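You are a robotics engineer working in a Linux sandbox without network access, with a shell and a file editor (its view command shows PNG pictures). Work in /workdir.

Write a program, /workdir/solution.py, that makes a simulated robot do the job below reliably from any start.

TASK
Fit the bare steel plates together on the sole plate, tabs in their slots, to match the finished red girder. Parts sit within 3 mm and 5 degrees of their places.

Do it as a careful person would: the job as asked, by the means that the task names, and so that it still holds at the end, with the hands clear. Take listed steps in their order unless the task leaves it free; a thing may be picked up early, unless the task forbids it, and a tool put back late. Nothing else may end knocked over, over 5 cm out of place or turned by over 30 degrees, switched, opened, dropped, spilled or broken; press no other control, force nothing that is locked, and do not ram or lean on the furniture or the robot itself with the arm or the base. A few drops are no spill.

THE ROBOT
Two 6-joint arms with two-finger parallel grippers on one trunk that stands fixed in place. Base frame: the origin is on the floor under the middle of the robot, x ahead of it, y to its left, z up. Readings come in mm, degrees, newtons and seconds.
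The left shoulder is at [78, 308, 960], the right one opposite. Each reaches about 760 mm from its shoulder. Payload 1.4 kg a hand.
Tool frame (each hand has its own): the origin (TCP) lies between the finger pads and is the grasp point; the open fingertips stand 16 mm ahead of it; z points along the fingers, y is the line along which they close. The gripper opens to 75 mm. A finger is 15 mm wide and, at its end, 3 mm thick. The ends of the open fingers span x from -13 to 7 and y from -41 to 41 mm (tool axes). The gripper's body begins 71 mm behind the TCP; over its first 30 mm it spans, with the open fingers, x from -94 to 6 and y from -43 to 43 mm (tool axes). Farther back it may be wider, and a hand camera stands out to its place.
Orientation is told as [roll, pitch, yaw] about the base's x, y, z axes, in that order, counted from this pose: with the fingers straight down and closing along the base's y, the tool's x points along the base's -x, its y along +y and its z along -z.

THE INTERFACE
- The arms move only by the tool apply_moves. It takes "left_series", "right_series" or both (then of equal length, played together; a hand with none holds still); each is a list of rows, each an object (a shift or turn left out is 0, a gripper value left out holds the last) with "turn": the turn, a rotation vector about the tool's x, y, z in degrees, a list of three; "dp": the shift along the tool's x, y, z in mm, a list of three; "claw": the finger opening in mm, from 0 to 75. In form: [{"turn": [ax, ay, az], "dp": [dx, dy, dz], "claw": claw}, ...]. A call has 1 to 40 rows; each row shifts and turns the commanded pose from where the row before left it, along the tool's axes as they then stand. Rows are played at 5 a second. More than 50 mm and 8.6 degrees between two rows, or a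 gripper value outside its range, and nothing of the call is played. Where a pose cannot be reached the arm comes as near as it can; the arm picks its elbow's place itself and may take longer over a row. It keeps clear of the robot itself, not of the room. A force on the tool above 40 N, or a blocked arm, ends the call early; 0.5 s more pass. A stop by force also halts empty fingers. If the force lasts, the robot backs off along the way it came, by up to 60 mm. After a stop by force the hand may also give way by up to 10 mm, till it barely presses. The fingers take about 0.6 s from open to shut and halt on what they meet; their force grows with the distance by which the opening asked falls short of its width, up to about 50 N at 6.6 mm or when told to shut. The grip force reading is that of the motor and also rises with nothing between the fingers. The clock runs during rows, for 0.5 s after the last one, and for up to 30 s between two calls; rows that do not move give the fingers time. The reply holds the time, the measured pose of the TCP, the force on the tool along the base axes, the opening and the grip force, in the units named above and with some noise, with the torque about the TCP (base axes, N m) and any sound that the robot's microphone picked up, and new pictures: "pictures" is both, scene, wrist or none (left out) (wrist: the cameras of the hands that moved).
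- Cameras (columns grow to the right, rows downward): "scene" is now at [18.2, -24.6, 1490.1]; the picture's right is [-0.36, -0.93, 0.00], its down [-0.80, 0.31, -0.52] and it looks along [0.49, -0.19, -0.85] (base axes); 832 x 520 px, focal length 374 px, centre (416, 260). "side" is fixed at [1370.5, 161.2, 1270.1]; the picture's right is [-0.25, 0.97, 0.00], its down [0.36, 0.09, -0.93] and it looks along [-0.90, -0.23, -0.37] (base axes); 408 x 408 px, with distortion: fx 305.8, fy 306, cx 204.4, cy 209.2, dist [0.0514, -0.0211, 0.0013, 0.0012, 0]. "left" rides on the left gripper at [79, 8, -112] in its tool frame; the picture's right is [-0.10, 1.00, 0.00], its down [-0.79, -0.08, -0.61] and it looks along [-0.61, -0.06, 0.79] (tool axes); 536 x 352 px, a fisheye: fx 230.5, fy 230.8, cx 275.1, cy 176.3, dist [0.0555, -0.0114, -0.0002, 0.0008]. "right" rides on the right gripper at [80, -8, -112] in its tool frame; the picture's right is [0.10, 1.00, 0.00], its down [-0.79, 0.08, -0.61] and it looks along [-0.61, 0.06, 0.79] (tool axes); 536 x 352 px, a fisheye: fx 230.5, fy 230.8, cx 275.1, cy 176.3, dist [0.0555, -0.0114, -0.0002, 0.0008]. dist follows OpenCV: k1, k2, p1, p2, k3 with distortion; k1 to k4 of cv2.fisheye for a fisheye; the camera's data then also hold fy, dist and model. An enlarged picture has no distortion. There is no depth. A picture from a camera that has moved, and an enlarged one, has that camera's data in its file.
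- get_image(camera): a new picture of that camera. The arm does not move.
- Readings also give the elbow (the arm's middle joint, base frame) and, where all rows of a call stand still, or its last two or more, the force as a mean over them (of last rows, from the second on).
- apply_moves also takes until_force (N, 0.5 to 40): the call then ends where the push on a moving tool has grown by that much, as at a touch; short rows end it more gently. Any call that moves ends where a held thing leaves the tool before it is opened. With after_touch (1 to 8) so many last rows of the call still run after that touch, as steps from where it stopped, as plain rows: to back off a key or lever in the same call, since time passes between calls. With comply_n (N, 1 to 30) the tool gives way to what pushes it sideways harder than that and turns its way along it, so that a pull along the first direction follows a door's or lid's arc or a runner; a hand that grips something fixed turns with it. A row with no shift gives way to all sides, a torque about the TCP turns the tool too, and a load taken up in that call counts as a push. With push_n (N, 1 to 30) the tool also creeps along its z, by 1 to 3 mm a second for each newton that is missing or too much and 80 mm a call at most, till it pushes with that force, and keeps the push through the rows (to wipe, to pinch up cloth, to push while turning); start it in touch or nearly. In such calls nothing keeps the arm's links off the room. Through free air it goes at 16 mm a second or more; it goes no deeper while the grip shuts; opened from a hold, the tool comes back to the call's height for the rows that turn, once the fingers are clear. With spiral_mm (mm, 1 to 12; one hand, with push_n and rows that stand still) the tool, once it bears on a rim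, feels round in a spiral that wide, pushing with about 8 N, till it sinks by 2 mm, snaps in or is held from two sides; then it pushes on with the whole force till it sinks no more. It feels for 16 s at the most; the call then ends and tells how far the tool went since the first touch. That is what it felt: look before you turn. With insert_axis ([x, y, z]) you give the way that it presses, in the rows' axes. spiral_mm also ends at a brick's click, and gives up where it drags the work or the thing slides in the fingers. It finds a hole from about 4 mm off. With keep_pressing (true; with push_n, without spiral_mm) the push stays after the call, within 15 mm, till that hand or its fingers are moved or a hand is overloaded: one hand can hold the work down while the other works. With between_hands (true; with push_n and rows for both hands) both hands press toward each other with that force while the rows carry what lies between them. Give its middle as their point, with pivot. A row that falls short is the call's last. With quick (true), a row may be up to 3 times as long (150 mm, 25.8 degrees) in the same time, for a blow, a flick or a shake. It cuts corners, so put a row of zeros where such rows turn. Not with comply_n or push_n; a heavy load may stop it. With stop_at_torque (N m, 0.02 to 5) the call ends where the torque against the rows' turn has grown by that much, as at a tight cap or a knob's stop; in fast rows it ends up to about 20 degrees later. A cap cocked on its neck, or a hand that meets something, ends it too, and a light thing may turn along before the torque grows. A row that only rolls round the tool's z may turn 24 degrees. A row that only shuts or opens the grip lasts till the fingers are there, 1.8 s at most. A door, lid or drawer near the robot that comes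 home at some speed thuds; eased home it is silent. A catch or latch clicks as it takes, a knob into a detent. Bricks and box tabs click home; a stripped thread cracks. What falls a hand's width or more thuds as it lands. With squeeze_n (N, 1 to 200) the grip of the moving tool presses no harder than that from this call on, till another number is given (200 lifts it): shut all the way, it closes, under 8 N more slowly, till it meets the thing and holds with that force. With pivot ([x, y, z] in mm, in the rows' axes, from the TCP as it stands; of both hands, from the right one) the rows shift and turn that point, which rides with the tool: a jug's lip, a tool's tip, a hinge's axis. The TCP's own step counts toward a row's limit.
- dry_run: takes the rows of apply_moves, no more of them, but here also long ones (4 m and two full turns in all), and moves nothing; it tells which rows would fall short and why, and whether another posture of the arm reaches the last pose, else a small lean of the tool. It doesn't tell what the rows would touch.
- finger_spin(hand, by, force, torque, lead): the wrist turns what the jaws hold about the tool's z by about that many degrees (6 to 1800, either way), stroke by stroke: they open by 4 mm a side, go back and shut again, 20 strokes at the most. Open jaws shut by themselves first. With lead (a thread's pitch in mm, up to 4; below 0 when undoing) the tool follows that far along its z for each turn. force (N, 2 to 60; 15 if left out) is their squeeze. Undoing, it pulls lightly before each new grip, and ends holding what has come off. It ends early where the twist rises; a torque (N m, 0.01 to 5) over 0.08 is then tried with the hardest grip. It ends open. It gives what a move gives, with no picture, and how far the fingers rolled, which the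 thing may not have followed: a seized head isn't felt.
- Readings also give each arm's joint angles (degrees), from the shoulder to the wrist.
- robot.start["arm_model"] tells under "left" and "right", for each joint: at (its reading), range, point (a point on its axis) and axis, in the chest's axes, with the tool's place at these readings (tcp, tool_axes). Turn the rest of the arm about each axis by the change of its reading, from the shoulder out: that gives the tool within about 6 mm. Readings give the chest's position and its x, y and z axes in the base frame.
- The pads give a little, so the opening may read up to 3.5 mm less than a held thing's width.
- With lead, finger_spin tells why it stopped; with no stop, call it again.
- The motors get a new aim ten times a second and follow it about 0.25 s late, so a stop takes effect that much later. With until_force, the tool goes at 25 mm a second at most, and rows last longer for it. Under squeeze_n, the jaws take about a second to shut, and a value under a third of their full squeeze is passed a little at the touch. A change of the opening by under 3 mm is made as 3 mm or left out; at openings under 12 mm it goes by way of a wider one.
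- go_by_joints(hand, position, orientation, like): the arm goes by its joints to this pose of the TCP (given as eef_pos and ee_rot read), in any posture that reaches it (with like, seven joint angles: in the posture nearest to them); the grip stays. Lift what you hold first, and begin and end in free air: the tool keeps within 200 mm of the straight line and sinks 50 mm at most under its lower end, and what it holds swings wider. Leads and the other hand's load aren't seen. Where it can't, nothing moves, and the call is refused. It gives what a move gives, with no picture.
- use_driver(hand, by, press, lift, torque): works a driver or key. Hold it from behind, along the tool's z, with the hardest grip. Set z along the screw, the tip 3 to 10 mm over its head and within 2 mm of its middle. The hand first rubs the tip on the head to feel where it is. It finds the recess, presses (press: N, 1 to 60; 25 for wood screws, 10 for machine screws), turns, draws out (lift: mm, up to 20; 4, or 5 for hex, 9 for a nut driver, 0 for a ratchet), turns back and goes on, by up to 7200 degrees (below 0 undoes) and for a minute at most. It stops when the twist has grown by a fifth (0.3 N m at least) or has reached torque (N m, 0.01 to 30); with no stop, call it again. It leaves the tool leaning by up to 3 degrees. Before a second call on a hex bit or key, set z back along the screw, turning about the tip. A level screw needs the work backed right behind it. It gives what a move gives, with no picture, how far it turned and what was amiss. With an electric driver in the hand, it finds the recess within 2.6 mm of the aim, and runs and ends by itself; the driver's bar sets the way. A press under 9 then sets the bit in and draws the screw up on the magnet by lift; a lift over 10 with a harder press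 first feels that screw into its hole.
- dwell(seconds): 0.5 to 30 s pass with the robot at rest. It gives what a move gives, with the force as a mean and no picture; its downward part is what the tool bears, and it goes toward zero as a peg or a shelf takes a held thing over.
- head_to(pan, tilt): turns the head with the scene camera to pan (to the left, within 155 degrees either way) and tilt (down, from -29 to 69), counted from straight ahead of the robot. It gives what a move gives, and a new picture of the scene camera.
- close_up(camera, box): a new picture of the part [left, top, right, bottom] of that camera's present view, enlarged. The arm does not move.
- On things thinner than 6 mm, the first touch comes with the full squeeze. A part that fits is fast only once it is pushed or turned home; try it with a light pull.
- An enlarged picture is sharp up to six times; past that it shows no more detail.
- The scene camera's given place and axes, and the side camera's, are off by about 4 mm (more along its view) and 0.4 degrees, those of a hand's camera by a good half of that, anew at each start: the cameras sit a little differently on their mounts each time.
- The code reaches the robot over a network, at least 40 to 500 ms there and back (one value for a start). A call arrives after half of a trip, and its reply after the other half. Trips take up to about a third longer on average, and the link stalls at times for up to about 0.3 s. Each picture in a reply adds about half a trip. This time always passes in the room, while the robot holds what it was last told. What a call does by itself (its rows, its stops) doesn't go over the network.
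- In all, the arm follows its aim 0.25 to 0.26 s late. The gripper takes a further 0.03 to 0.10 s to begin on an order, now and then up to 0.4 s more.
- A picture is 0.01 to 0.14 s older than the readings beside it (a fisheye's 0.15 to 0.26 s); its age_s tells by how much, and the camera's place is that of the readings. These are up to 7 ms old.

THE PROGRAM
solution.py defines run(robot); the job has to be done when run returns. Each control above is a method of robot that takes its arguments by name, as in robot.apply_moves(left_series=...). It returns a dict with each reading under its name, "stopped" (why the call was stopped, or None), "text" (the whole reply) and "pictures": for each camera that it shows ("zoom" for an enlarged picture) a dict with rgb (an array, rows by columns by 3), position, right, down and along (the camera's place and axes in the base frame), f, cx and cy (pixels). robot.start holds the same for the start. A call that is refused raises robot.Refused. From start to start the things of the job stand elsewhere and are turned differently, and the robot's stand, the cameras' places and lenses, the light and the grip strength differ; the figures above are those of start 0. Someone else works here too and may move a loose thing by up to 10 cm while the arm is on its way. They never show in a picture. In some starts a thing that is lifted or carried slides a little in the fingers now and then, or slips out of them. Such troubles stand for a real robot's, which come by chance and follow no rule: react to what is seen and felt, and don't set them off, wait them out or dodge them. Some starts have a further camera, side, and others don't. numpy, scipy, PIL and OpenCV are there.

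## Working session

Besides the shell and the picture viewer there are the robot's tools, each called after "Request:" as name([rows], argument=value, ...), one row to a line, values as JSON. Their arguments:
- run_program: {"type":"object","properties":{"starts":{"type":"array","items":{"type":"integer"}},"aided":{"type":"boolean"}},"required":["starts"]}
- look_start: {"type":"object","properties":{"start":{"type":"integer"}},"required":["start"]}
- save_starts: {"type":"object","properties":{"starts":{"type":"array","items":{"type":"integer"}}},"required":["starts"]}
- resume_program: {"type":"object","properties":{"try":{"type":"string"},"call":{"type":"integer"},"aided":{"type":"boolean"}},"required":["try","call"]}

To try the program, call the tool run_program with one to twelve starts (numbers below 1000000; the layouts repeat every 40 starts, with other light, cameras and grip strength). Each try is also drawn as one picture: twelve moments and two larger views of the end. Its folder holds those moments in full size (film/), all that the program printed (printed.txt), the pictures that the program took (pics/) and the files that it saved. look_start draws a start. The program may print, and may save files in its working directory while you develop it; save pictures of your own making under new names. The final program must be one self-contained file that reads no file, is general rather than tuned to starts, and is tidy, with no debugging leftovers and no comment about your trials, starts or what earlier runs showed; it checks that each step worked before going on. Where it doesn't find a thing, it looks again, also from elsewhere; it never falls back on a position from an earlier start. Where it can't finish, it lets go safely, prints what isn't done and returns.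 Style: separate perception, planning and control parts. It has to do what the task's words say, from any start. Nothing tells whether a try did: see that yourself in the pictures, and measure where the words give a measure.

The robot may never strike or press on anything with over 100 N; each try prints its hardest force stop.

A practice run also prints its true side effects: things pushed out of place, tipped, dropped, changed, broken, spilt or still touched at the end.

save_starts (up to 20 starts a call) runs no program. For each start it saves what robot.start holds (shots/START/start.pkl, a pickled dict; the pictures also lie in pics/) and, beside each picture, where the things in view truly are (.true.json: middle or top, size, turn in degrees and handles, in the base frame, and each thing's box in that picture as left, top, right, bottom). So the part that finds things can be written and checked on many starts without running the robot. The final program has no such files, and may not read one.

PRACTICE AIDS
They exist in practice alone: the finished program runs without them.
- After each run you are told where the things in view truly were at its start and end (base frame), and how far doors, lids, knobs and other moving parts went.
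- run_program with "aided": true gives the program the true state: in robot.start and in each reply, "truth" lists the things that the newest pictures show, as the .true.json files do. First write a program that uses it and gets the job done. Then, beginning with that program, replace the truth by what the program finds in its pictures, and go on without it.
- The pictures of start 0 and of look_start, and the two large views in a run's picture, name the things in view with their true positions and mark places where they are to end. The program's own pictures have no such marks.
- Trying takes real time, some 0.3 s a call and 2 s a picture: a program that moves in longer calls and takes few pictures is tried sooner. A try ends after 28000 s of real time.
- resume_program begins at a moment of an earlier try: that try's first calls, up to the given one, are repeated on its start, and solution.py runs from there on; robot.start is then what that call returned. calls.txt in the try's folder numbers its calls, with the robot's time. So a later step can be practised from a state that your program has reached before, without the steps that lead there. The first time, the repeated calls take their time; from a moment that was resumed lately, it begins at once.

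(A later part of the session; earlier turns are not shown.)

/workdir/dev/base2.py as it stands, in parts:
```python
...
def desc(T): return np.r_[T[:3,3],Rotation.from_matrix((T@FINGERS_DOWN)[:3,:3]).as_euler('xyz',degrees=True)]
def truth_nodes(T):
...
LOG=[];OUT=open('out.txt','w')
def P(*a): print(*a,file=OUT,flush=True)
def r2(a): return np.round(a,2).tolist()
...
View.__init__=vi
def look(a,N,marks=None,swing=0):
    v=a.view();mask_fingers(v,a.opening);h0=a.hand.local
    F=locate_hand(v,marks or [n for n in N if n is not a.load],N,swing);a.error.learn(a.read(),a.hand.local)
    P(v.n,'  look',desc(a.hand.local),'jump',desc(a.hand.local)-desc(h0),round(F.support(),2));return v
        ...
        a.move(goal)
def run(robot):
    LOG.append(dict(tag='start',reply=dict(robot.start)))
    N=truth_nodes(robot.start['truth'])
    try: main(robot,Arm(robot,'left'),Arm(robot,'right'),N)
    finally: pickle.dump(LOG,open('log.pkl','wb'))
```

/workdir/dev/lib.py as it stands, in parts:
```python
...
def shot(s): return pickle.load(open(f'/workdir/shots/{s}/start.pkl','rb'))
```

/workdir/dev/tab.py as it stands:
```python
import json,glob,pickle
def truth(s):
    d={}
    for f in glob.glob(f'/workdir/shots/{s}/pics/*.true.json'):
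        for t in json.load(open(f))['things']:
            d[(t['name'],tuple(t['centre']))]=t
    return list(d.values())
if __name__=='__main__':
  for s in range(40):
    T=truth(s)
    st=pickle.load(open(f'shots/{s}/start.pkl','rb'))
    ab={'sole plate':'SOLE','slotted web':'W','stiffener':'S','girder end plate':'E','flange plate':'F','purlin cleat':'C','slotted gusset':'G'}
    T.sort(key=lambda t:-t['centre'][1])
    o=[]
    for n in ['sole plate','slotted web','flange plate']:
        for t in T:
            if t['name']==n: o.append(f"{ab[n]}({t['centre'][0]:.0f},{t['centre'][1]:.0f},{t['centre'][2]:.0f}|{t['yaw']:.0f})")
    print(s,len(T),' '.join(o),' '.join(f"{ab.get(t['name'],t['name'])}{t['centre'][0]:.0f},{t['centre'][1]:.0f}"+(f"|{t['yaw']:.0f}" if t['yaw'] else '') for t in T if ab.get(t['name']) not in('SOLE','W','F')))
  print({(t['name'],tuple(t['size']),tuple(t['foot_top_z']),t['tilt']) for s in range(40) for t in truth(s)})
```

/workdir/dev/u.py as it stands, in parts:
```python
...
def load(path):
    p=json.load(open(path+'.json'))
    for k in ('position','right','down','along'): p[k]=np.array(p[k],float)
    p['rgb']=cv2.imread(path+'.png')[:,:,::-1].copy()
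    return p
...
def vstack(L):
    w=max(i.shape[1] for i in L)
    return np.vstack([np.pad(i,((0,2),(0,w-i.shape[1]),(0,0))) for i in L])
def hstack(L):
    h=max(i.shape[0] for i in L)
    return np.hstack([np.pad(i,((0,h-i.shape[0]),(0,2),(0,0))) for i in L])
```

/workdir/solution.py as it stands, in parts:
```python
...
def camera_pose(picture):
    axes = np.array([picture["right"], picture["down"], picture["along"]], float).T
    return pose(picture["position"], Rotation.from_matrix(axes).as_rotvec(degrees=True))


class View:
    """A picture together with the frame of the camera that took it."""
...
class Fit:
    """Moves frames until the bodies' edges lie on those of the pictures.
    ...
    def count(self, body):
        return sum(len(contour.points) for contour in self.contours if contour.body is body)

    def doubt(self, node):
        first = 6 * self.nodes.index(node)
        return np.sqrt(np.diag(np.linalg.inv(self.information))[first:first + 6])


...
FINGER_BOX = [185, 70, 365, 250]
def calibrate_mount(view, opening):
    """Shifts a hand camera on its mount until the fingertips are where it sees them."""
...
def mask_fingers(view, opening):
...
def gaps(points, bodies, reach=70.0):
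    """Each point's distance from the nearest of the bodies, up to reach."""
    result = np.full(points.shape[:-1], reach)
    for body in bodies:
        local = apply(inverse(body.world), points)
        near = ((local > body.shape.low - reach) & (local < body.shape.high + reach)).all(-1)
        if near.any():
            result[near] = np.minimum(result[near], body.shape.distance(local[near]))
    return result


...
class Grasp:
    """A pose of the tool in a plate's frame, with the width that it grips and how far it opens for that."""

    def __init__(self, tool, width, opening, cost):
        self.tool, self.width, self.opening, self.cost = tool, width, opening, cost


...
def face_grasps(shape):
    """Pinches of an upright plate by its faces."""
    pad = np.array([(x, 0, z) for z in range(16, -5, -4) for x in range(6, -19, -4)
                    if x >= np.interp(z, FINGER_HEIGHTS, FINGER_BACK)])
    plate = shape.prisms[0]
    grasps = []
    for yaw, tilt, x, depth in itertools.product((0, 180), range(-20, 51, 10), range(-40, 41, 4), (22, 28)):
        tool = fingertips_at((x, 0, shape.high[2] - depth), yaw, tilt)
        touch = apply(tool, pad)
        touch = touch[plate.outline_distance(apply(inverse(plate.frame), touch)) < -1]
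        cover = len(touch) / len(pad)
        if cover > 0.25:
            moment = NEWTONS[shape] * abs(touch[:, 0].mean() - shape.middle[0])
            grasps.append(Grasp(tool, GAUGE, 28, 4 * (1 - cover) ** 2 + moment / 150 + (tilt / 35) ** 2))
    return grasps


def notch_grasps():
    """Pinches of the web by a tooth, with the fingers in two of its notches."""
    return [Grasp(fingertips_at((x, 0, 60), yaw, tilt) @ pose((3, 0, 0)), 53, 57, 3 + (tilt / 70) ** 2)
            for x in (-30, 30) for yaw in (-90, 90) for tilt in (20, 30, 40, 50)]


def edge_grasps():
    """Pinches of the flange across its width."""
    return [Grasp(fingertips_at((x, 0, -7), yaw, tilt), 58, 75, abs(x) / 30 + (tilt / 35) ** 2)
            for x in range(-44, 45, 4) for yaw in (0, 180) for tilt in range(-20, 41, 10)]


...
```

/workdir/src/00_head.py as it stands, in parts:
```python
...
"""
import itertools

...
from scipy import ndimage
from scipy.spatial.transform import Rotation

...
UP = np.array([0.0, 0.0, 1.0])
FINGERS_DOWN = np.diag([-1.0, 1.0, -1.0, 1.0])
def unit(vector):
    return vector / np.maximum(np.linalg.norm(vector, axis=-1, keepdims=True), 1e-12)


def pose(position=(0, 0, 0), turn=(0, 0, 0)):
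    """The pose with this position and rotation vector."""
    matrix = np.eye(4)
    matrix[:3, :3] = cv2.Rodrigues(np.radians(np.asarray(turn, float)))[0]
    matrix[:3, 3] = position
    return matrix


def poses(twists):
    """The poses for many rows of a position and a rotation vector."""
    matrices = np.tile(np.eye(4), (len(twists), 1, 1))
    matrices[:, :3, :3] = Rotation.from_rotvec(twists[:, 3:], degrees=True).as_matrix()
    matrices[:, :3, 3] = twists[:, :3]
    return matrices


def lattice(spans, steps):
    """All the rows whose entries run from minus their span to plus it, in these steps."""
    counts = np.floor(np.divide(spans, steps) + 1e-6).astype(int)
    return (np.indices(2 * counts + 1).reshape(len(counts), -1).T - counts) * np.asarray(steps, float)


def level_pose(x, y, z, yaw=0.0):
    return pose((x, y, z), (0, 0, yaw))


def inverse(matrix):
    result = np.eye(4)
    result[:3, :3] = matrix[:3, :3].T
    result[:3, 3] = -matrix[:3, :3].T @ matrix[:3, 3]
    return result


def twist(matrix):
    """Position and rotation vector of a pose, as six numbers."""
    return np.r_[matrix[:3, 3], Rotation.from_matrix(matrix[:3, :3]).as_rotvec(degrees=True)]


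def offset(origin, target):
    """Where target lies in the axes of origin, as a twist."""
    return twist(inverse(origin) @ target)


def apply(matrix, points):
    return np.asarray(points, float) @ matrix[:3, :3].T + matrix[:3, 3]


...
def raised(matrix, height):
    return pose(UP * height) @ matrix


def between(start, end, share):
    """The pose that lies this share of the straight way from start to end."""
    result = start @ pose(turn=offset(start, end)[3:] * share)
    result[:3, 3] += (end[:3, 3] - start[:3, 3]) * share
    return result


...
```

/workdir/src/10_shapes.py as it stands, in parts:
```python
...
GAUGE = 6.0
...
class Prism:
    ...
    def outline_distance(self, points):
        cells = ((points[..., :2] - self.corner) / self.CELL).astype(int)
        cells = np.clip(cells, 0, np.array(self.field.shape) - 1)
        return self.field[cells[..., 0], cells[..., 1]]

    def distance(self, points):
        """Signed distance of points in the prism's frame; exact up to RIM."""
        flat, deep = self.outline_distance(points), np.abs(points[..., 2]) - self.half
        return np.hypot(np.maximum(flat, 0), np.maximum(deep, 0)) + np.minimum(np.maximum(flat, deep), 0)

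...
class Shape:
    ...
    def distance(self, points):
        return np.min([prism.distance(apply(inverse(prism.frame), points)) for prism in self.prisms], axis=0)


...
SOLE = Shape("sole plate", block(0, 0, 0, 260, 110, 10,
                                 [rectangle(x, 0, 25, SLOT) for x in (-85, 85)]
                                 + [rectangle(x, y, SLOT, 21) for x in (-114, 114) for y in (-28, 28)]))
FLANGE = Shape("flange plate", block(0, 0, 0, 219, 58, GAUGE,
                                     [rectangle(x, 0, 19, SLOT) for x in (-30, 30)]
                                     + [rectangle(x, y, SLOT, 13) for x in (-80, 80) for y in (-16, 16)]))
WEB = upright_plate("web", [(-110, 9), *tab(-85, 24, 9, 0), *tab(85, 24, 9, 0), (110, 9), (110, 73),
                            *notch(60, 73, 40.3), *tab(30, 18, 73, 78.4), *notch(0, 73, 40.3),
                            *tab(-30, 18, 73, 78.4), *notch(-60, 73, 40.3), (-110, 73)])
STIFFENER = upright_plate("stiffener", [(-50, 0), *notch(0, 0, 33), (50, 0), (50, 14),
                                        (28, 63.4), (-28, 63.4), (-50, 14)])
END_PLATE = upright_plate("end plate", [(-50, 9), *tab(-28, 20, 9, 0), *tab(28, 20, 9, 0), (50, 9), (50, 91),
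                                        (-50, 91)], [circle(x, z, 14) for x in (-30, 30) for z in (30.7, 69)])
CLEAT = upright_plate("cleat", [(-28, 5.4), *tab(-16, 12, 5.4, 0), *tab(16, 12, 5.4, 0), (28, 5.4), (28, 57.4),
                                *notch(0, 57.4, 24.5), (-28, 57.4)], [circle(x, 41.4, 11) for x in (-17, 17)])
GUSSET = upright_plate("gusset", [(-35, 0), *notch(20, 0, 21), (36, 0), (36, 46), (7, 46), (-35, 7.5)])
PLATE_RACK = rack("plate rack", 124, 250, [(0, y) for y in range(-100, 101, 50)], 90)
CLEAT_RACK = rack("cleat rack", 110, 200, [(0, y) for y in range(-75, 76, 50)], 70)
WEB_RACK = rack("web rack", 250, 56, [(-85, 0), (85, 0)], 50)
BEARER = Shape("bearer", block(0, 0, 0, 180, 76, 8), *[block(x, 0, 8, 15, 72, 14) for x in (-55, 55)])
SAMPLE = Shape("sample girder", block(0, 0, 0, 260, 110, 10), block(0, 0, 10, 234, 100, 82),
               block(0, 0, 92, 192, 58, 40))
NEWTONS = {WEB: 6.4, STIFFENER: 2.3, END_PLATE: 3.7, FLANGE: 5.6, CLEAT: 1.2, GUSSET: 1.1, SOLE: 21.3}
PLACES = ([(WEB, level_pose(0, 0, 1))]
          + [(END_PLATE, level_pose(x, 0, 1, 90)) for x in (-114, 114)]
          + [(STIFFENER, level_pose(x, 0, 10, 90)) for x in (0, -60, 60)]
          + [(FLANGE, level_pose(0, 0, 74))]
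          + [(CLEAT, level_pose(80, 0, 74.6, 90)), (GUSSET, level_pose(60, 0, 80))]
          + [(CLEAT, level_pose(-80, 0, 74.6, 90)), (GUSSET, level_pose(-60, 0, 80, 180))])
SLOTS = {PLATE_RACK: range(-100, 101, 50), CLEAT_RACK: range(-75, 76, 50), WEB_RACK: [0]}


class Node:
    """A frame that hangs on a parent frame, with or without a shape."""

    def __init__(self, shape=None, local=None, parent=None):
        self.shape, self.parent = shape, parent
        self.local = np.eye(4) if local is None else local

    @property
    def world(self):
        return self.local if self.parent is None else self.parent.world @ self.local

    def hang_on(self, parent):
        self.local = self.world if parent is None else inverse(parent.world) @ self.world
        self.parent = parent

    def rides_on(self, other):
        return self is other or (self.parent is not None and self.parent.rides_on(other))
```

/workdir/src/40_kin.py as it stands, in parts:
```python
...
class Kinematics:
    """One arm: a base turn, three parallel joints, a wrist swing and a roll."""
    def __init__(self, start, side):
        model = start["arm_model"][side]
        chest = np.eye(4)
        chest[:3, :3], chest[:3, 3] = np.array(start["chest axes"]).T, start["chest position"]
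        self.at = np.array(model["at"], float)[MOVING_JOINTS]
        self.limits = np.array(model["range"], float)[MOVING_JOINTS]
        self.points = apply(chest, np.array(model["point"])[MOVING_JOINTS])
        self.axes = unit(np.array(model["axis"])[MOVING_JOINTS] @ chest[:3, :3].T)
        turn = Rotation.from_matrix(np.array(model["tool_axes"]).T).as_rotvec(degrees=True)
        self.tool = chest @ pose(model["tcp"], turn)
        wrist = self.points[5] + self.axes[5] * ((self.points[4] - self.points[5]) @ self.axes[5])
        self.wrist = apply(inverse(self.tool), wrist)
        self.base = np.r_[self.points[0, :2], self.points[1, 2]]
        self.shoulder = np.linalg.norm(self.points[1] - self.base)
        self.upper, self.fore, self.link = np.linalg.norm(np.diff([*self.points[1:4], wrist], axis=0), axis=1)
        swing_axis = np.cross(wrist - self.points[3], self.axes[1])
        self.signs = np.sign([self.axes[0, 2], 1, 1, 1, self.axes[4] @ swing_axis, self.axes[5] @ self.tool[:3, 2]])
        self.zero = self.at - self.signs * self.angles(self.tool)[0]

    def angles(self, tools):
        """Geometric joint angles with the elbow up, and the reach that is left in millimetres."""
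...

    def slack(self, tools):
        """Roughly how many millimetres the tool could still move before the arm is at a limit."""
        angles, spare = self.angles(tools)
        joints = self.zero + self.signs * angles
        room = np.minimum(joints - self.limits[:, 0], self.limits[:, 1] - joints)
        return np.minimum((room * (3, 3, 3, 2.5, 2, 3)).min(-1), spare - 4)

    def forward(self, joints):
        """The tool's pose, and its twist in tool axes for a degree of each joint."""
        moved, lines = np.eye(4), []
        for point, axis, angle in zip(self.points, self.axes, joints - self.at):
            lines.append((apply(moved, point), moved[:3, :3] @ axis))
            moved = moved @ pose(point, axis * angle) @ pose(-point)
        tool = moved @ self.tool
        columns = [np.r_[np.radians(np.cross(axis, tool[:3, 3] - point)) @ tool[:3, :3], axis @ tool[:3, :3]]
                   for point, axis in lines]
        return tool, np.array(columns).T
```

```bash
cd /workdir/src; python3 - <<'EOF'
s=open('10_shapes.py').read()
a=s.index('PLACES = ');b=s.index('class Node:')
s=s[:a]+'''PLACES = ([(WEB, level_pose(0, 0, 1))]
          + [(STIFFENER, level_pose(x, 0, 10, 90)) for x in (0, -60, 60)]
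          + [(FLANGE, level_pose(0, 0, 74))]
          + [(END_PLATE, level_pose(x, 0, 1, 90)) for x in (-114, 114)]
          + [(CLEAT, level_pose(80, 0, 74.6, 90)), (GUSSET, level_pose(60, 0, 80))]
          + [(CLEAT, level_pose(-80, 0, 74.6, 90)), (GUSSET, level_pose(-60, 0, 80, 180))])


'''+s[b:]
open('10_shapes.py','w').write(s)

s=open('40_kin.py').read()
a=s.index('    def slack(');b=s.index('    def forward(')
s=s[:a]+'''    def slack(self, tools, offsets=0.0):
        """Roughly how many millimetres the tool could still move before the arm is straight or at a limit."""
        angles, spare = self.angles(tools)
        joints = self.zero + self.signs * angles - offsets
        room = np.minimum(joints - self.limits[:, 0], self.limits[:, 1] - joints)
        return np.minimum((room * (3, 3, 1.5, 2.5, 2, 2)).min(-1), spare)

'''+s[b:]
s=s.replace('''self.angles(self.tool)[0]
''','''self.angles(self.tool)[0]
        self.limits[2, 0] = self.zero[2] + 8
''',1)
s+='''class Calibration:
    """A Kalman filter for where the tool truly is at given joint readings.

    Its state is an offset for each joint, a shift of the arm's base and a twist of the tool.
    """

    SPREAD = np.array([1.5, 1.5, 1.5, 2.5, 2.5, 2.5, 6, 6, 6, 1.5, 1.5, 1.5, 0.4, 0.4, 0.4])
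    NOISE = np.diag([0.1, 0.1, 0.1, 0.02, 0.02, 0.02]) ** 2

    def __init__(self, kinematics):
        self.kinematics = kinematics
        self.state, self.covariance = np.zeros(len(self.SPREAD)), np.diag(self.SPREAD ** 2)
        self.last_joints = np.zeros(6)

    def ideal(self, tools):
        return pose(-self.state[6:9]) @ tools @ inverse(pose(self.state[9:12], self.state[12:]))

    def joints(self, tools):
        return self.kinematics.joints(self.ideal(tools)) - self.state[:6]

    def slack(self, tools):
        return self.kinematics.slack(self.ideal(tools), self.state[:6])

    def tool(self, joints):
        ideal = self.kinematics.forward(joints + self.state[:6])[0]
        return pose(self.state[6:9]) @ ideal @ pose(self.state[9:12], self.state[12:])

    def learn(self, joints, seen):
        travel = min(np.linalg.norm(joints - self.last_joints) / 60, 1)
        self.covariance += np.diag((self.SPREAD * (0.06 + 0.15 * travel)) ** 2)
        tool, jacobian = self.kinematics.forward(joints + self.state[:6])
        design = np.hstack([jacobian, np.vstack([tool[:3, :3].T, np.zeros((3, 3))]), np.eye(6)])
        gain = self.covariance @ design.T @ np.linalg.inv(design @ self.covariance @ design.T + self.NOISE)
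        for _ in range(2):
            self.state += gain @ offset(self.tool(joints), seen)
        self.covariance -= gain @ design @ self.covariance
        self.last_joints = joints


'''
open('40_kin.py','w').write(s)
EOF
cat > 25_scene.py <<'EOF'
class Scene:
    """What is known of the bench: the sole plate, the fixtures and the loose plates."""

    def __init__(self, sole, fixtures, plates):
        self.sole, self.fixtures, self.plates = sole, fixtures, plates

    @property
    def bench_height(self):
        return self.sole.local[2, 3]

    def bodies(self, *left_out):
        return [body for body in (self.sole, *self.fixtures, *self.plates) if body not in left_out]

    def landmarks(self, support=None):
        """A support with all that stands on it, or else all that is on the bench."""
        supports = [support] if support else [self.sole, *(body for body in self.fixtures if body.shape is not SAMPLE)]
        return [body for body in self.bodies() if any(body.rides_on(support) for support in supports)]


EOF
cat > 50_plan.py <<'EOF'
# ---------------------------------------------------------------------------
# Planning: clearance and routes
# ---------------------------------------------------------------------------

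FINGER_HEIGHTS = [-71, -52, -44, -28, -10, 0, 16]
FINGER_BACK = [-94, -94, -72, -42, -29, -22, -5]
FINGER_THICKNESS = [25, 25, 25, 15, 7.5, 6, 3]


def hand_spheres(opening, load=None):
    """Spheres (x, y, z, radius) in the tool frame that outline the fingers, the body, the camera and a load."""
    spheres = []
    for z in (16, 12, 8, 4, 0, -5, -10, -16, -22, -28, -36, -44, -52, -62):
        back, thickness = np.interp(z, FINGER_HEIGHTS, FINGER_BACK), np.interp(z, FINGER_HEIGHTS, FINGER_THICKNESS)
        spheres += [(x, side * (opening / 2 + depth), z, 0 if z > -30 else 2) for side in (-1, 1)
                    for depth in (0, thickness) for x in np.linspace(back, 6, min(9, int(3 - back / 7)))]
    spheres += [(x, y, -86, 17) for x in np.linspace(-80, -8, 5) for y in np.linspace(-29, 29, 4)]
    spheres += [(-44, 0, z, 40) for z in (-125, -160, -195)]
    spheres += [(x, 0, -115, radius) for x, radius in ((15, 18), (45, 18), (84, 27))]
    if load:
        spheres += [(*point, 0) for point in apply(load.local, load.shape.outline)]
    return np.array(spheres, float)


def gaps(points, bodies, reach=70.0):
    """Each point's distance from the nearest of the bodies, up to reach."""
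    result = np.full(points.shape[:-1], reach)
    for body in bodies:
        local = apply(inverse(body.world), points)
        near = ((local > body.shape.low - reach) & (local < body.shape.high + reach)).all(-1)
        if near.any():
            result[near] = np.minimum(result[near], body.shape.distance(local[near]))
    return result


def clearance(tools, spheres, bodies, floor=-np.inf):
    """For each pose, the smallest gap between the spheres that ride on it and the bodies or the floor."""
    tools = np.asarray(tools)
    centres = spheres[:, :3] @ np.swapaxes(tools[..., :3, :3], -1, -2) + tools[..., None, :3, 3]
    return (np.minimum(gaps(centres, bodies), centres[..., 2] - floor) - spheres[:, 3]).min(-1)


def travel(start, end):
    """The length of a move, with a degree counted as four millimetres."""
    return float(np.linalg.norm(offset(start, end) * (1, 1, 1, 4, 4, 4)))


def drawn_back(calibration, tool, height, distance):
    """The pose that is so much higher than the tool and so much nearer to the arm's base."""
    return pose(UP * height + distance * unit((calibration.kinematics.base - tool[:3, 3]) * (1, 1, 0))) @ tool


def above(calibration, tool, height):
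    """A pose at this height over the tool, as nearly plumb as the arm's reach allows."""
    candidates = np.array([drawn_back(calibration, tool, height, distance) for distance in range(0, 90, 6)])
    return candidates[np.argmax(np.minimum(calibration.slack(candidates), 8))]


def plan_route(calibration, start, goal, spheres, bodies, floor):
    """Joint readings whose straight connections lead from start to goal with the most room."""
    def stations(tool):
        backs = [drawn_back(calibration, tool, height, distance) for height, distance
                 in ((0, 0), (30, 0), (70, 10), (25, 50), (60, 60), (110, 60), (110, 130), (160, 150))]
        return [calibration.joints(back) for back in backs if back is backs[0] or calibration.slack(back) > 5]

    def cost(first, second):
        length = travel(calibration.tool(first), calibration.tool(second))
        tools = [calibration.tool(joints) for joints in np.linspace(first, second, int(length / 18) + 3)[1:-1]]
        room = clearance(tools, spheres, bodies, floor)
        return length * np.mean(1 + (np.maximum(30 - room, 0) / 8) ** 3 + 500 * (room < 2))

    exits, entries = stations(start), stations(goal)
    exits = [(cost(exits[0], joints), joints) for joints in exits]
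    entries = [(cost(joints, entries[0]), joints) for joints in entries]
    best_cost, best = np.inf, None
    for (leaving, first), (arriving, second) in itertools.product(exits[::-1], entries[::-1]):
        if leaving + arriving + travel(calibration.tool(first), calibration.tool(second)) < best_cost:
            total = leaving + arriving + cost(first, second)
            if total < best_cost:
                best_cost, best = total, [first, second, entries[0][1]]
    return best


# ---------------------------------------------------------------------------
# Planning: grasps, and which arm carries which plate
# ---------------------------------------------------------------------------

HALF_TURN = level_pose(0, 0, 0, 180)
IMPOSSIBLE = 1000.0
REGRASP_COST = 10.0
RACK_LIFT = 28.0
PLUMB_LIFT = {WEB: 18, STIFFENER: 70, FLANGE: 15, END_PLATE: 40, CLEAT: 15, GUSSET: 24}


class Grasp:
    """A pose of the tool in a plate's frame, with the width that it grips and how far it opens for that."""

    def __init__(self, tool, width, opening, cost=0.0):
        self.tool, self.width, self.opening, self.cost = tool, width, opening, cost


def fingertips_at(point, yaw, tilt):
    """The tool pose with the fingertips at the point, the camera facing yaw and the fingers tilted that way."""
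    return level_pose(*point, yaw) @ pose(turn=(0, -tilt, 0)) @ FINGERS_DOWN @ pose((0, 0, -16))


def face_grasps(shape):
    """Pinches of an upright plate by its faces."""
    pad = np.array([(x, 0, z) for z in range(15, -4, -2) for x in range(5, -14, -2)
                    if x >= np.interp(z, FINGER_HEIGHTS, FINGER_BACK)])
    plate = shape.prisms[0]
    for yaw, tilt, x in itertools.product((0, 180), range(0, 61, 10), range(-41, 42, 2)):
        tool = fingertips_at((x, 0, max(shape.high[2] - 23, 25 + tilt / 10)), yaw, tilt)
        touch = apply(tool, pad)
        touch = touch[plate.outline_distance(apply(inverse(plate.frame), touch)) < 0]
        cover = len(touch) / len(pad)
        if cover > 0.25:
            moment = NEWTONS[shape] * abs(touch[:, 0].mean() - shape.middle[0])
            yield Grasp(tool, GAUGE, 28, 4 * (1 - cover) ** 2 + moment / 100 + ((tilt - 20) / 25) ** 2)


def notch_grasps():
    """Pinches of the web by a tooth, with the fingers in two of its notches."""
    for x, side, tilt in itertools.product((-30, 30), (-1, 1), (20, 30, 40)):
        yield Grasp(fingertips_at((x, 2 * side, 60), 90 * side, tilt), 53, 56, 3 + ((tilt - 25) / 25) ** 2)


def edge_grasps():
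    """Pinches of the flange across its width."""
    for x, yaw, tilt in itertools.product(range(-44, 45, 4), (0, 180), range(0, 51, 10)):
        yield Grasp(fingertips_at((x, 0, -6), yaw, tilt), 58, 75, abs(x) / 20 + ((tilt - 10) / 25) ** 2)


@functools.cache
def grasps_of(shape):
    if shape is FLANGE:
        return list(edge_grasps())
    return list(face_grasps(shape)) + (list(notch_grasps()) if shape is WEB else [])


def equivalents(shape, place):
    """The poses in which a plate of this shape fills the place."""
    return [place] if shape is GUSSET else [place, place @ HALF_TURN]


def reach_costs(calibration, tools, lift):
    slack = np.minimum(calibration.slack(tools), calibration.slack(raised(tools, lift)))
    return np.where(slack < 4, IMPOSSIBLE, (np.maximum(24 - slack, 0) / 8) ** 2)


def crowding_costs(shape, place, bodies, floor):
    """For each grasp of a plate at this place, a cost for how near the open hand comes to other things."""
    grasps = grasps_of(shape)
    room = np.zeros(len(grasps))
    for width, opening in {(grasp.width, grasp.opening) for grasp in grasps}:
        index = [i for i, grasp in enumerate(grasps) if grasp.opening == opening]
        shut = hand_spheres(width)
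        spheres = np.vstack([hand_spheres(opening), shut[shut[:, 2] > 5]])
        room[index] = clearance([place @ grasps[i].tool for i in index], spheres, bodies, floor)
    return np.where(room < 2.4, IMPOSSIBLE, (np.maximum(8 - room, 0) / 3.5) ** 2)


class Transfer:
    """One carry: an arm takes a plate by a grasp to a pose on a support, or on the bench if that is None."""

    def __init__(self, plate, side, grasp, support, place):
        self.plate, self.side, self.grasp = plate, side, grasp
        self.target = Node(local=place, parent=support)


class TransferPlanner:
    """Chooses plates, arms and grasps that work both where a plate is and where it has to go."""

    def __init__(self, scene, calibrations):
        self.scene, self.calibrations = scene, calibrations

    def costs(self, plate, place, lift):
        """For each arm, the cost of each grasp of the plate when it stands at this world pose."""
        tools = place @ np.array([grasp.tool for grasp in grasps_of(plate.shape)])
        crowding = crowding_costs(plate.shape, place, self.scene.bodies(plate), self.scene.bench_height)
        return np.array([reach_costs(calibration, tools, lift) + crowding for calibration in self.calibrations.values()])

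    def pick_costs(self, plate):
        return self.costs(plate, plate.world, RACK_LIFT) + [grasp.cost for grasp in grasps_of(plate.shape)]

    def place_costs(self, plate, place):
        return np.array([self.costs(plate, self.scene.sole.world @ variant, PLUMB_LIFT[plate.shape])
                         for variant in equivalents(plate.shape, place)])

    def transfer(self, plate, costs, support, places):
        """The cheapest entry of costs, which are indexed by place, arm and grasp."""
        place, arm, grasp = np.unravel_index(costs.argmin(), costs.shape)
        return Transfer(plate, list(self.calibrations)[arm], grasps_of(plate.shape)[grasp], support, places[place])

    def next_transfer(self, plates, places):
        """The carry that best serves the first of the places, when these like plates have to fill them all."""
        picks = [self.pick_costs(plate) for plate in plates]
        drops = [self.place_costs(plates[0], place) for place in places]
        table = [[min((pick + drop).min(), pick.min() + drop.min() + REGRASP_COST) for pick in picks] for drop in drops]
        order = min(itertools.permutations(range(len(plates))),
                    key=lambda order: sum(row[i] for row, i in zip(table, order)))
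        plate, pick, drop = plates[order[0]], picks[order[0]], drops[0]
        if table[0][order[0]] >= IMPOSSIBLE:
            return None
        direct = (pick + drop).min()
        stopover = self.stopover(plate, pick, drop.min(0), direct) if direct > table[0][order[0]] else None
        if stopover or direct >= IMPOSSIBLE:
            return stopover
        return self.transfer(plate, pick + drop, self.scene.sole, equivalents(plate.shape, places[0]))

    def free_spots(self, plate):
        """Poses on the bench, among the fixtures, where the plate can stand on its edge with room around it."""
        bodies = self.scene.bodies(plate)
        hull = Delaunay(np.vstack([apply(body.world, body.shape.outline[::5])[:, :2] for body in bodies]))
        twists = lattice((400, 600, 0, 0, 0, 180), (30, 30, 1, 1, 1, 30)) + (400, 0, self.scene.bench_height, 0, 0, 0)
        spots = poses(twists[(hull.find_simplex(twists[:, :2]) >= 0) & (gaps(twists[:, :3], bodies) > 25)])
        ends = np.array([(plate.shape.low[0], 0, 8, 0), (plate.shape.high[0], 0, 8, 0)])
        return spots[clearance(spots, ends, bodies) > 20]

    def stopover(self, plate, pick, drop, to_beat):
        """A carry to a spot on the bench where the plate can be taken by a grasp that suits its place."""
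        spots = self.free_spots(plate)
        tools = np.array([grasp.tool for grasp in grasps_of(plate.shape)])
        drop = drop + [grasp.cost for grasp in grasps_of(plate.shape)]
        estimate = np.linalg.norm(spots[:, :3, 3] - self.scene.sole.world[:3, 3], axis=1) / 300
        for costs in (pick, drop):
            by_arm = []
            for row, calibration in zip(costs, self.calibrations.values()):
                few = np.argsort(row)[:60:2]
                by_arm.append((row[few] + reach_costs(calibration, spots[:, None] @ tools[few], RACK_LIFT)).min(1))
            estimate += np.min(by_arm, axis=0)
        best = None
        for spot in spots[np.argsort(estimate)[:24:2]]:
            there = self.costs(plate, spot, RACK_LIFT)
            total = (pick + there).min() + (drop + there).min() + REGRASP_COST
            if total < min(to_beat, IMPOSSIBLE):
                to_beat, best = total, self.transfer(plate, (pick + there)[None], None, [spot])
        return best


EOF
sed -i 's/^import itertools/import functools\nimport itertools/; s/^from scipy.spatial.transform/from scipy.spatial import Delaunay\nfrom scipy.spatial.transform/' 00_head.py
python3 - <<'EOF'
s=open('10_shapes.py').read()
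s=s.replace('''        cells = ((points[..., :2] - self.corner) / self.CELL).astype(int)
        cells = np.clip(cells, 0, np.array(self.field.shape) - 1)
        return self.field[cells[..., 0], cells[..., 1]]
''','''        exact = (points[..., :2] - self.corner) / self.CELL
        inside = np.clip(exact, 0, np.array(self.field.shape) - 1)
        cells = inside.astype(int)
        return self.field[cells[..., 0], cells[..., 1]] + self.CELL * np.linalg.norm(exact - inside, axis=-1)
''').replace("Signed distance of points in the prism's frame; exact up to RIM.","Signed distance of points that are given in the prism's frame.")
open('10_shapes.py','w').write(s)
EOF
cat > 60_arm.py <<'EOF'
# ---------------------------------------------------------------------------
# Control: one soft arm
# ---------------------------------------------------------------------------

JOINT_STIFFNESS = 1000 * np.radians([80, 80, 80, 10, 10, 10])  # N mm for a degree
JOINT_PLAY = np.array([0.2, 0.28, 0.1, 0.1, 0.12, 0.1])  # degrees that friction holds a joint back
ROW_SECONDS = 0.2
ROWS_PER_CALL = 40
ZERO = np.zeros(3)


class Trouble(Exception):
    """A step did not work out."""


def rest(count):
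    return [{"dp": [0.0, 0.0, 0.0]}] * count


class Arm:
    """Drives the tool to true poses, allowing for the joints' give, friction and offsets."""

    def __init__(self, robot, side):
        self.robot, self.side, self.reply = robot, side, robot.start
        self.kinematics = Kinematics(robot.start, side)
        self.calibration = Calibration(self.kinematics)
        self.hand = Node(local=self.read())
        self.camera = Node(local=inverse(self.read()) @ camera_pose(robot.start["pictures"][side]), parent=self.hand)
        self.load = None
        self.restart_from(self.read())

    def restart_from(self, command):
        self.command, self.aim = command, self.kinematics.joints(command)
        self.heading, self.trim, self.give = np.zeros((3, 6))

    def read(self):
        turn = Rotation.from_euler("xyz", self.reply[self.side + "_ee_rot"], degrees=True)
        return pose(self.reply[self.side + "_eef_pos"], turn.as_rotvec(degrees=True)) @ FINGERS_DOWN

    @property
    def joints(self):
        return self.kinematics.joints(self.read())

    @property
    def opening(self):
        return self.reply[self.side + "_width"]

    def take_reply(self, reply):
        self.reply = reply
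        self.hand.local = self.calibration.tool(self.joints)

    def play(self, rows):
        for first in range(0, len(rows), ROWS_PER_CALL):
            self.take_reply(self.robot.apply_moves(**{self.side + "_series": rows[first:first + ROWS_PER_CALL]}))
            if self.reply["stopped"] or any("out of reach" in key for key in self.reply):
                self.restart_from(self.read())
                raise Trouble(self.reply["stopped"] or f"the {self.side} arm fell short of a pose")

    def deflection(self, joints, force, point):
        """How far the joints give when they bear the load and exert a force at a point of the tool frame."""
        tool, jacobian = self.kinematics.forward(joints + self.calibration.state[:6])
        efforts = [(force, point)]
        if self.load:
            efforts.append((UP * NEWTONS[self.load.shape], apply(self.load.local, self.load.shape.middle)))
        torque = np.zeros(6)
        for effort, place in efforts:
            effort = effort @ tool[:3, :3]
            torque += np.degrees(effort @ jacobian[:3]) + np.cross(place, effort) @ jacobian[3:]
        return torque / JOINT_STIFFNESS

    def row_to(self, aim, give):
        """The row that takes the joints to aim while they give by so much."""
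        self.heading = np.clip(self.heading + (aim + give - self.aim - self.give) / 0.1, -1, 1)
        self.aim, self.give = aim, give
        joints = np.clip(aim + give + self.trim + JOINT_PLAY * self.heading, *self.kinematics.limits.T)
        command = self.kinematics.forward(joints)[0]
        step, self.command = offset(self.command, command), command
        return {"dp": step[:3].tolist(), "turn": step[3:].tolist()}

    def rows_along(self, aims, force=ZERO, point=ZERO):
        """Rows through these joint readings, over the first few of which the force builds up."""
        before = self.give - self.deflection(self.aim, force, point)
        ramp = int(np.abs(before / (1, 1, 1, 2, 2, 2)).max() / 0.5) + 1
        aims = list(aims) + [aims[-1]] * (ramp - len(aims))
        return [self.row_to(aim, self.deflection(aim, force, point) + before * max(0, 1 - (i + 1) / ramp))
                for i, aim in enumerate(aims)]

    def rows_toward(self, goal, speed, force=ZERO, point=ZERO):
        """Rows along the straight line to a true pose, at speed in millimetres a second."""
        start = self.calibration.tool(self.aim)
        shares = np.linspace(0, 1, int(travel(start, goal) / (speed * ROW_SECONDS)) + 2)[1:]
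        return self.rows_along([self.calibration.joints(between(start, goal, share)) for share in shares], force, point)

    def move(self, *goals, speed=50, force=ZERO, point=ZERO):
        self.play([row for goal in goals for row in self.rows_toward(goal, speed, force, point)] + rest(1))

    def follow(self, route):
        """Goes through the joint readings of a route, with a gentle start and stop."""
        corners = [self.aim, *route]
        path = np.vstack([np.linspace(first, second, 9) for first, second in zip(corners, corners[1:])])
        tools = [self.kinematics.forward(joints)[0] for joints in path]
        lengths = np.cumsum([0] + [travel(first, second) + 1e-6 for first, second in zip(tools, tools[1:])])
        phase = np.linspace(0, 1, int(lengths[-1] / 20) + 3)[1:]
        stops = lengths[-1] * (phase - (0.55 * np.sin(2 * np.pi * phase) + 0.15 * np.sin(4 * np.pi * phase)) / (2 * np.pi))
        self.give, self.trim = self.give + self.trim, np.zeros(6)
        self.play(self.rows_along(np.array([np.interp(stops, lengths, column) for column in path.T]).T) + rest(2))

    def accept_position(self):
        """Takes the joints' readings as the aim that the present command achieves."""
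        self.trim = np.clip(self.trim + self.aim - self.joints, -1.5, 1.5)
        self.aim = self.joints

    def relax(self):
        """Stops pushing and bearing, so that the hand stays put when the fingers open."""
        self.load = None
        self.aim, self.give, self.trim = self.joints, self.aim + self.give + self.trim - self.joints, np.zeros(6)
        rows = self.rows_along([self.aim])
        self.heading = np.zeros(6)
        self.play(rows + [self.row_to(self.aim, self.give)])

    def grip(self, opening):
        self.play([{"claw": float(opening)}] + rest(1))

    def park(self):
        """Goes from free air to a pose beside the robot, out of the head camera's view."""
        position = self.kinematics.base + (110, np.sign(self.kinematics.base[1]) * 220, 40)
        self.restart_from(pose(position) @ FINGERS_DOWN)
        self.take_reply(self.robot.go_by_joints(hand=self.side, position=position.tolist(), orientation=[0, 0, 0],
                                                like=np.insert(self.aim, 2, 0).tolist()))

    def view(self, box=None):
        """A new picture of the hand's camera, or of the part of it in the box."""
        reply = self.robot.close_up(camera=self.side, box=box) if box else self.robot.get_image(camera=self.side)
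        return View(reply["pictures"]["zoom" if box else self.side], self.camera)


EOF
cat > 70_work.py <<'EOF'
# ---------------------------------------------------------------------------
# Control: picking plates up and fitting them
# ---------------------------------------------------------------------------

MOUTH = {WEB: 9, STIFFENER: 31.3, FLANGE: 5.4, END_PLATE: 9, CLEAT: 5.4, GUSSET: 19.1}
LAP_TOP = {STIFFENER: 64, GUSSET: 52}
TOUCH = 1.8  # newtons


class Worker:
    """One arm at work in the scene."""

    def __init__(self, arm, scene):
        self.arm, self.scene = arm, scene

    def go(self, goal):
        arm = self.arm
        arm.follow(plan_route(arm.calibration, arm.calibration.tool(arm.aim), goal, hand_spheres(arm.opening, arm.load),
                              self.scene.bodies(arm.load), self.scene.bench_height))

    def look(self, support, swing=0):
        """Finds the hand's true pose from a picture of a support and what stands on it."""
        arm = self.arm
        view = arm.view()
        mask_fingers(view, arm.opening)
        fit = locate_hand(view, self.scene.landmarks(support), self.scene.bodies(), swing)
        arm.calibration.learn(arm.joints, arm.hand.local)
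        return view

    def settle(self, goal, support, tolerance, tries=4):
        """Corrects the tool's place until the camera finds it near enough to the goal."""
        for attempt in range(tries):
            view = self.look(support)
            self.arm.accept_position()
            miss = goal[:3, 3] - self.arm.hand.local[:3, 3]
            if np.linalg.norm(miss * (1, 1, 0.5)) < tolerance or attempt == tries - 1:
                return view
            self.arm.move(goal)

    def pick(self, plate, grasp):
        arm, support = self.arm, plate.parent
        arm.grip(grasp.opening)
        self.go(above(arm.calibration, plate.world @ grasp.tool, 55))
        view = self.look(support, swing=5)
        Fit([view], [plate], self.scene.bodies(), {plate: (2, 1, 0.1, 0.5, 0.1, 1)})
        tool = plate.world @ grasp.tool
        near = raised(tool, plate.shape.high[2] - apply(grasp.tool, (0, 0, 16))[2] + 5)
        arm.accept_position()
        arm.move(near)
        self.settle(near, support, 1.3 if grasp.opening - grasp.width < 8 else 4)
        arm.move(tool, speed=30)
        self.settle(tool, support, 1.8, tries=3)
        arm.grip(0)
        if abs(arm.opening - grasp.width) > 2.5:
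            raise Trouble(f"the fingers missed the {plate.shape.name}")
        view = self.look(support)
        Fit([view], [plate], self.scene.bodies(), {plate: (1, 1, 0.1, 2, 0.1, 1)})
        plate.hang_on(arm.hand)
        P('   grasp dev',offset(inverse(grasp.tool),plate.local))
        arm.load = plate
        tool = arm.hand.local
        arm.accept_position()
        arm.move(tool, raised(tool, RACK_LIFT), speed=25)
        self.check_load(grasp)

    def check_load(self, grasp):
        if abs(self.arm.opening - grasp.width) > 2.5:
            raise Trouble(f"the {self.arm.load.shape.name} slipped out of the fingers")

    def see_load(self, view):
        plate=self.arm.load;b=plate.local
        F=Fit([view], [plate], self.scene.bodies(), {plate: (1.5, 1, 1.5, 1, 1, 1)},(5,3,2))
        P('   inhand',offset(b,plate.local),round(F.support(),2),F.count(plate),r2(F.doubt(plate)))

    def place(self, target, grasp):
        arm, plate, support = self.arm, self.arm.load, target.parent
        shape = plate.shape
        mouth = MOUTH[shape] if support else 0
        top = LAP_TOP.get(shape, mouth) if support else 0
        outward = np.sign(target.local[:3, 3] @ target.local[:3, 1]) if shape is END_PLATE and support else 0

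        def tool_for(x=0, y=0, z=0, turn=(0, 0, 0)):
            return target.world @ pose((x, y, z), turn) @ inverse(plate.local)

        def miss():
            return offset(target.world, plate.world)

        swing = 0
        if top > mouth:
            swing = max((0, 6, -6, 12, -12, 18, -18), key=lambda a: min(8, arm.calibration.slack(tool_for(z=top + 8, turn=(0, a, 0)))))
        hover = tool_for(y=outward * 7, z=top + 7 + abs(swing) / 3, turn=(0, swing, 0))
        self.go(above(arm.calibration, tool_for(y=outward * 28, z=top + 7, turn=(0, swing, 0)), 22))
        self.check_load(grasp)
        self.see_load(self.look(support, swing=5))
        z=arm.view([195, 20, 355, 180]);mask_fingers(z,arm.opening);self.see_load(z)
        hover = tool_for(y=outward * 7, z=top + 7 + abs(swing) / 3, turn=(0, swing, 0))
        arm.accept_position()
        arm.move(hover, speed=30)
        self.settle(hover, support, 1.8)
        foot = plate.local[:3, 3]
        shift = np.zeros(6)
        shift[1] = 1.5 * outward
        if top > mouth:
            arm.move(tool_for(z=top - 8, turn=(0, swing * 0.6, 0)), speed=25);P('   miss',miss())
            arm.move(tool_for(z=mouth + 6), speed=25);P('   miss',miss())

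        def press(newtons=TOUCH, wobble=()):
            goals = [tool_for(shift[0], shift[1], mouth, shift[3:] + (0, 0, w)) for w in (*wobble, 0)]
            arm.move(*goals, speed=15, force=-UP * newtons, point=foot)

        for touch in range(6):
            arm.play(arm.rows_toward(tool_for(shift[0], shift[1], mouth, shift[3:]), 40, UP * 1.2, foot) + rest(1))
            press()
            way, base = 0, shift[1]
            for step in range(14):
                self.look(support)
                e = miss();P('   miss',e,'shift',shift)
                if e[2] < mouth - 2.5 or abs(e[0]) > 1.8 or not support or (step == 0 and abs(e[1]) > 3):
                    break
                if way == 0 or e[1] * way > 1.5:
                    way = -np.sign(e[1])
                shift[1] += 3 * way
                shift[5] -= 0.7 * e[5]
                press()
            if e[2] < mouth - 2.5 or not support:
                break
            shift[0] -= 0.8 * e[0]
            shift[1] = base - (0.8 * e[1] if step == 0 else 0)
        else:
            raise Trouble("no entry")
        for i in range(4):
            w = 0 if i == 0 else 1.5
            arm.move(*[tool_for(turn=t) for t in ([(w, 0, w), (-w, w, -w), (0, -w, 0)] if w else [])], tool_for(), speed=20, force=-UP * (TOUCH + i), point=foot)
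            self.look(support)
            e = miss();P('   seat',e)
            if e[2] < 1.5:
                break
        arm.relax()
        self.look(support);P('   relaxed',miss())
        arm.grip(grasp.opening)
        plate.parent, plate.local = support, target.local
        arm.move(raised(arm.hand.local, 15), above(arm.calibration, arm.hand.local, 38), speed=30)
        view = self.look(support)
        F=Fit([view], [plate], self.scene.bodies(), {plate: (1, 1, 1, 3, 1, 3)})
        P('RESULT',shape.name,offset(target.local,plate.local),round(F.support(),2))


EOF
cd ../dev; python3 - <<'EOF'
s=open('base2.py').read()
a=s.index('def look(');b=s.index('def run(')
s=s[:a]+'''_lh=locate_hand
def locate_hand(view,*a,**k):
    h=view.camera.parent;h0=h.local;t=time.time();F=_lh(view,*a,**k)
    LOG[view.n].update(fit=h.local.copy(),bodies=[(b.shape.name,b.world.copy()) for b in a[1]])
    P(view.n,'  look jump',desc(h.local)-desc(h0),round(F.support(),2),sum(len(c.points) for c in F.contours),'%.1fs'%(time.time()-t));return F
def truth_scene(T):
    N=truth_nodes(T);by=lambda s:[n for n in N if n.shape is s][0];w=by(WEB).local[:2,3]
    fx=[by(s) for s in (WEB_RACK,CLEAT_RACK,PLATE_RACK,BEARER)]+[Node(SAMPLE,level_pose(w[0]+200,w[1]+290,740,-102))]
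    pl=[n for n in N if n not in fx and n.shape is not SOLE]
    for n in pl: n.hang_on(by({WEB:WEB_RACK,FLANGE:BEARER,CLEAT:CLEAT_RACK,GUSSET:CLEAT_RACK}.get(n.shape,PLATE_RACK)))
    return Scene(by(SOLE),fx,pl)
'''+s[b:].replace("N=truth_nodes(","N=truth_scene(")
open('base2.py','w').write(s)
EOF
cat > e8.py <<'EOF'
def main(robot,L,R,scene):
    W={a.side:Worker(a,scene) for a in (L,R)}
    for a in (L,R): a.park()
    home={a.side:a.hand.local for a in (L,R)}
    for a,s in ((L,PLATE_RACK),(R,CLEAT_RACK)):
        r=[n for n in scene.fixtures if n.shape is s][0]
        W[a.side].go(fingertips_at(r.local[:3,3]+(-50,0,150),0,20))
        m=a.camera.local;P('cal',calibrate_mount(a.view(FINGER_BOX),a.opening),a.camera.local[:3,3]-m[:3,3]);W[a.side].look(None,8);P(a.calibration.state)
        if a is L: W['left'].go(home['left'])
    pl=TransferPlanner(scene,{a.side:a.calibration for a in (L,R)});active='right'
    for i,(shape,place) in enumerate(PLACES):
        while True:
            t=time.time();T=pl.next_transfer([p for p in scene.plates if p.shape is shape and p.parent is not scene.sole],[p for s,p in PLACES[i:] if s is shape])
            if T is None: P('NO PLAN',shape.name);break
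            P('=====',shape.name,T.side,desc(T.grasp.tool),T.grasp.width,'sole' if T.target.parent else twist(T.target.local),'%.1fs'%(time.time()-t))
            if T.side!=active: W[active].go(home[active]);active=T.side
            W[active].pick(T.plate,T.grasp);W[active].place(T.target,T.grasp)
            if T.target.parent: break
    W[active].go(home[active])
EOF
cat ../src/[0-8]*.py base2.py e8.py > ../solution.py
cat > t1.py <<'EOF'
from lib import *
import os;os.chdir('/tmp');exec(open('/workdir/dev/base2.py').read())
from tab import truth
for st in (36,1):
    scene=truth_scene(truth(st));C={h:Calibration(Kinematics(shot(st),h)) for h in('left','right')};pl=TransferPlanner(scene,C)
    for i,(shape,place) in enumerate(PLACES):
        while True:
            t=time.time();T=pl.next_transfer([p for p in scene.plates if p.shape is shape and p.parent is not scene.sole],[p for s,p in PLACES[i:] if s is shape])
            if T is None: print('NO',shape.name);break
            t1=time.time();c=C[T.side];a=raised(T.plate.world@T.grasp.tool,28);b=above(c,T.target.world@T.grasp.tool,90)
            r=plan_route(c,a,b,hand_spheres(6,Node(shape,inverse(T.grasp.tool))),scene.bodies(T.plate),740)
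            print(shape.name,T.side,desc(T.grasp.tool),T.grasp.width,'sole' if T.target.parent else twist(T.target.local),'%.1fs %.1fs'%(t1-t,time.time()-t1),(c.tool(r[0])-a)[:3,3],(c.tool(r[1])-b)[:3,3])
            T.plate.parent,T.plate.local=T.target.parent,T.target.local
            if T.target.parent: break
EOF
python3 t1.py
```

```text
web right [ -7.5  -0.   70.4   0.  -20.  180. ] 6.0 sole 0.8s 0.3s [ 0. -0. 30.] [ 0. -0.  0.]
stiffener left [-29.3   0.   52.7   0.  -40.    0. ] 6.0 sole 2.5s 0.5s [-9.9  1.6 70. ] [-0. -0.  0.]
stiffener left [-32.5   0.   55.4   0.  -20.    0. ] 6.0 sole 1.7s 0.5s [-9.5  3.1 70. ] [-6.9  7.3 70. ]
stiffener right [-32.5   0.   55.4   0.  -20.    0. ] 6.0 sole 0.9s 0.3s [-6.1 -7.9 70. ] [-0. -0.  0.]
flange plate right [-16.   0.  10.   0.   0. 180.] 58 sole 0.4s 0.6s [ 0. -0. 30.] [ 0. -0.  0.]
end plate left [-51.3   0.   80.3   0.  -40.    0. ] 6.0 sole 1.9s 0.4s [-10.  -0.  70.] [-42.3  42.6  60. ]
end plate right [-51.3   0.   80.3   0.  -40.    0. ] 6.0 sole 0.9s 0.5s [-5.4 -8.4 70.1] [-0. -0. 30.]
cleat right [-16.5   0.   49.4   0.  -20.    0. ] 6.0 sole 1.4s 0.3s [-9.7  2.3 70. ] [ 0. -0.  0.]
gusset right [ -9.    0.   41.9   0.  -30.    0. ] 6.0 sole 0.7s 0.2s [-10.    0.5  70. ] [ 0. -0.  0.]
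cleat right [-16.5   0.   49.4   0.  -20.    0. ] 6.0 sole 0.6s 0.4s [-9.2  3.9 70. ] [-38.9 -31.4  25. ]
gusset right [ -9.    0.   41.9   0.  -30.    0. ] 6.0 sole 0.4s 0.4s [-51.7  30.4  60. ] [ 0. -0.  0.]
web right [  7.5   0.   70.4   0.  -20.    0. ] 6.0 sole 0.7s 0.7s [-0. -0. 30.] [-0. -0. -0.]
stiffener left [ 20.2   0.   56.2   0.  -10.    0. ] 6.0 sole 2.7s 0.6s [-57.8 -16.  110. ] [-0.  0. -0.]
stiffener left [-32.5   0.   55.4   0.  -20.    0. ] 6.0 sole 2.1s 0.4s [-9.9  1.6 70. ] [-0.  0. -0.]
stiffener left [ 20.2   0.   56.2   0.  -10.    0. ] 6.0 sole 0.8s 0.4s [-59.4  -8.2 110. ] [-0. -0. -0.]
flange plate left [16.  0. 10.  0.  0.  0.] 58 sole 0.4s 0.2s [-0.  0. 30.] [-0.  0. -0.]
end plate left [-51.3   0.   80.3   0.  -40.    0. ] 6.0 sole 1.7s 0.7s [-8.9 -4.6 70. ] [-6.1  7.9 70. ]
end plate left [-51.3   0.   80.3   0.  -40.    0. ] 6.0 sole 0.9s 0.3s [-10.  -0.  70.] [ 0. -0. -0.]
cleat right [-17.    0.   48.3   0.  -30.    0. ] 6.0 sole 1.3s 0.3s [ 0.  0. 30.] [-0. -0. -0.]
gusset right [ -5.3   0.   41.3   0.  -40.    0. ] 6.0 sole 0.7s 0.5s [-10.    0.5  70. ] [-0. -0. -0.]
cleat right [-16.5   0.   49.4   0.  -20.    0. ] 6.0 sole 0.6s 0.3s [-9.9 -1.3 70. ] [ 0.  0. -0.]
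gusset left [ -9.    0.   41.9   0.  -30.    0. ] 6.0 sole 0.3s 0.4s [-5.2  8.6 69.9] [-0.  0. 30.]
```

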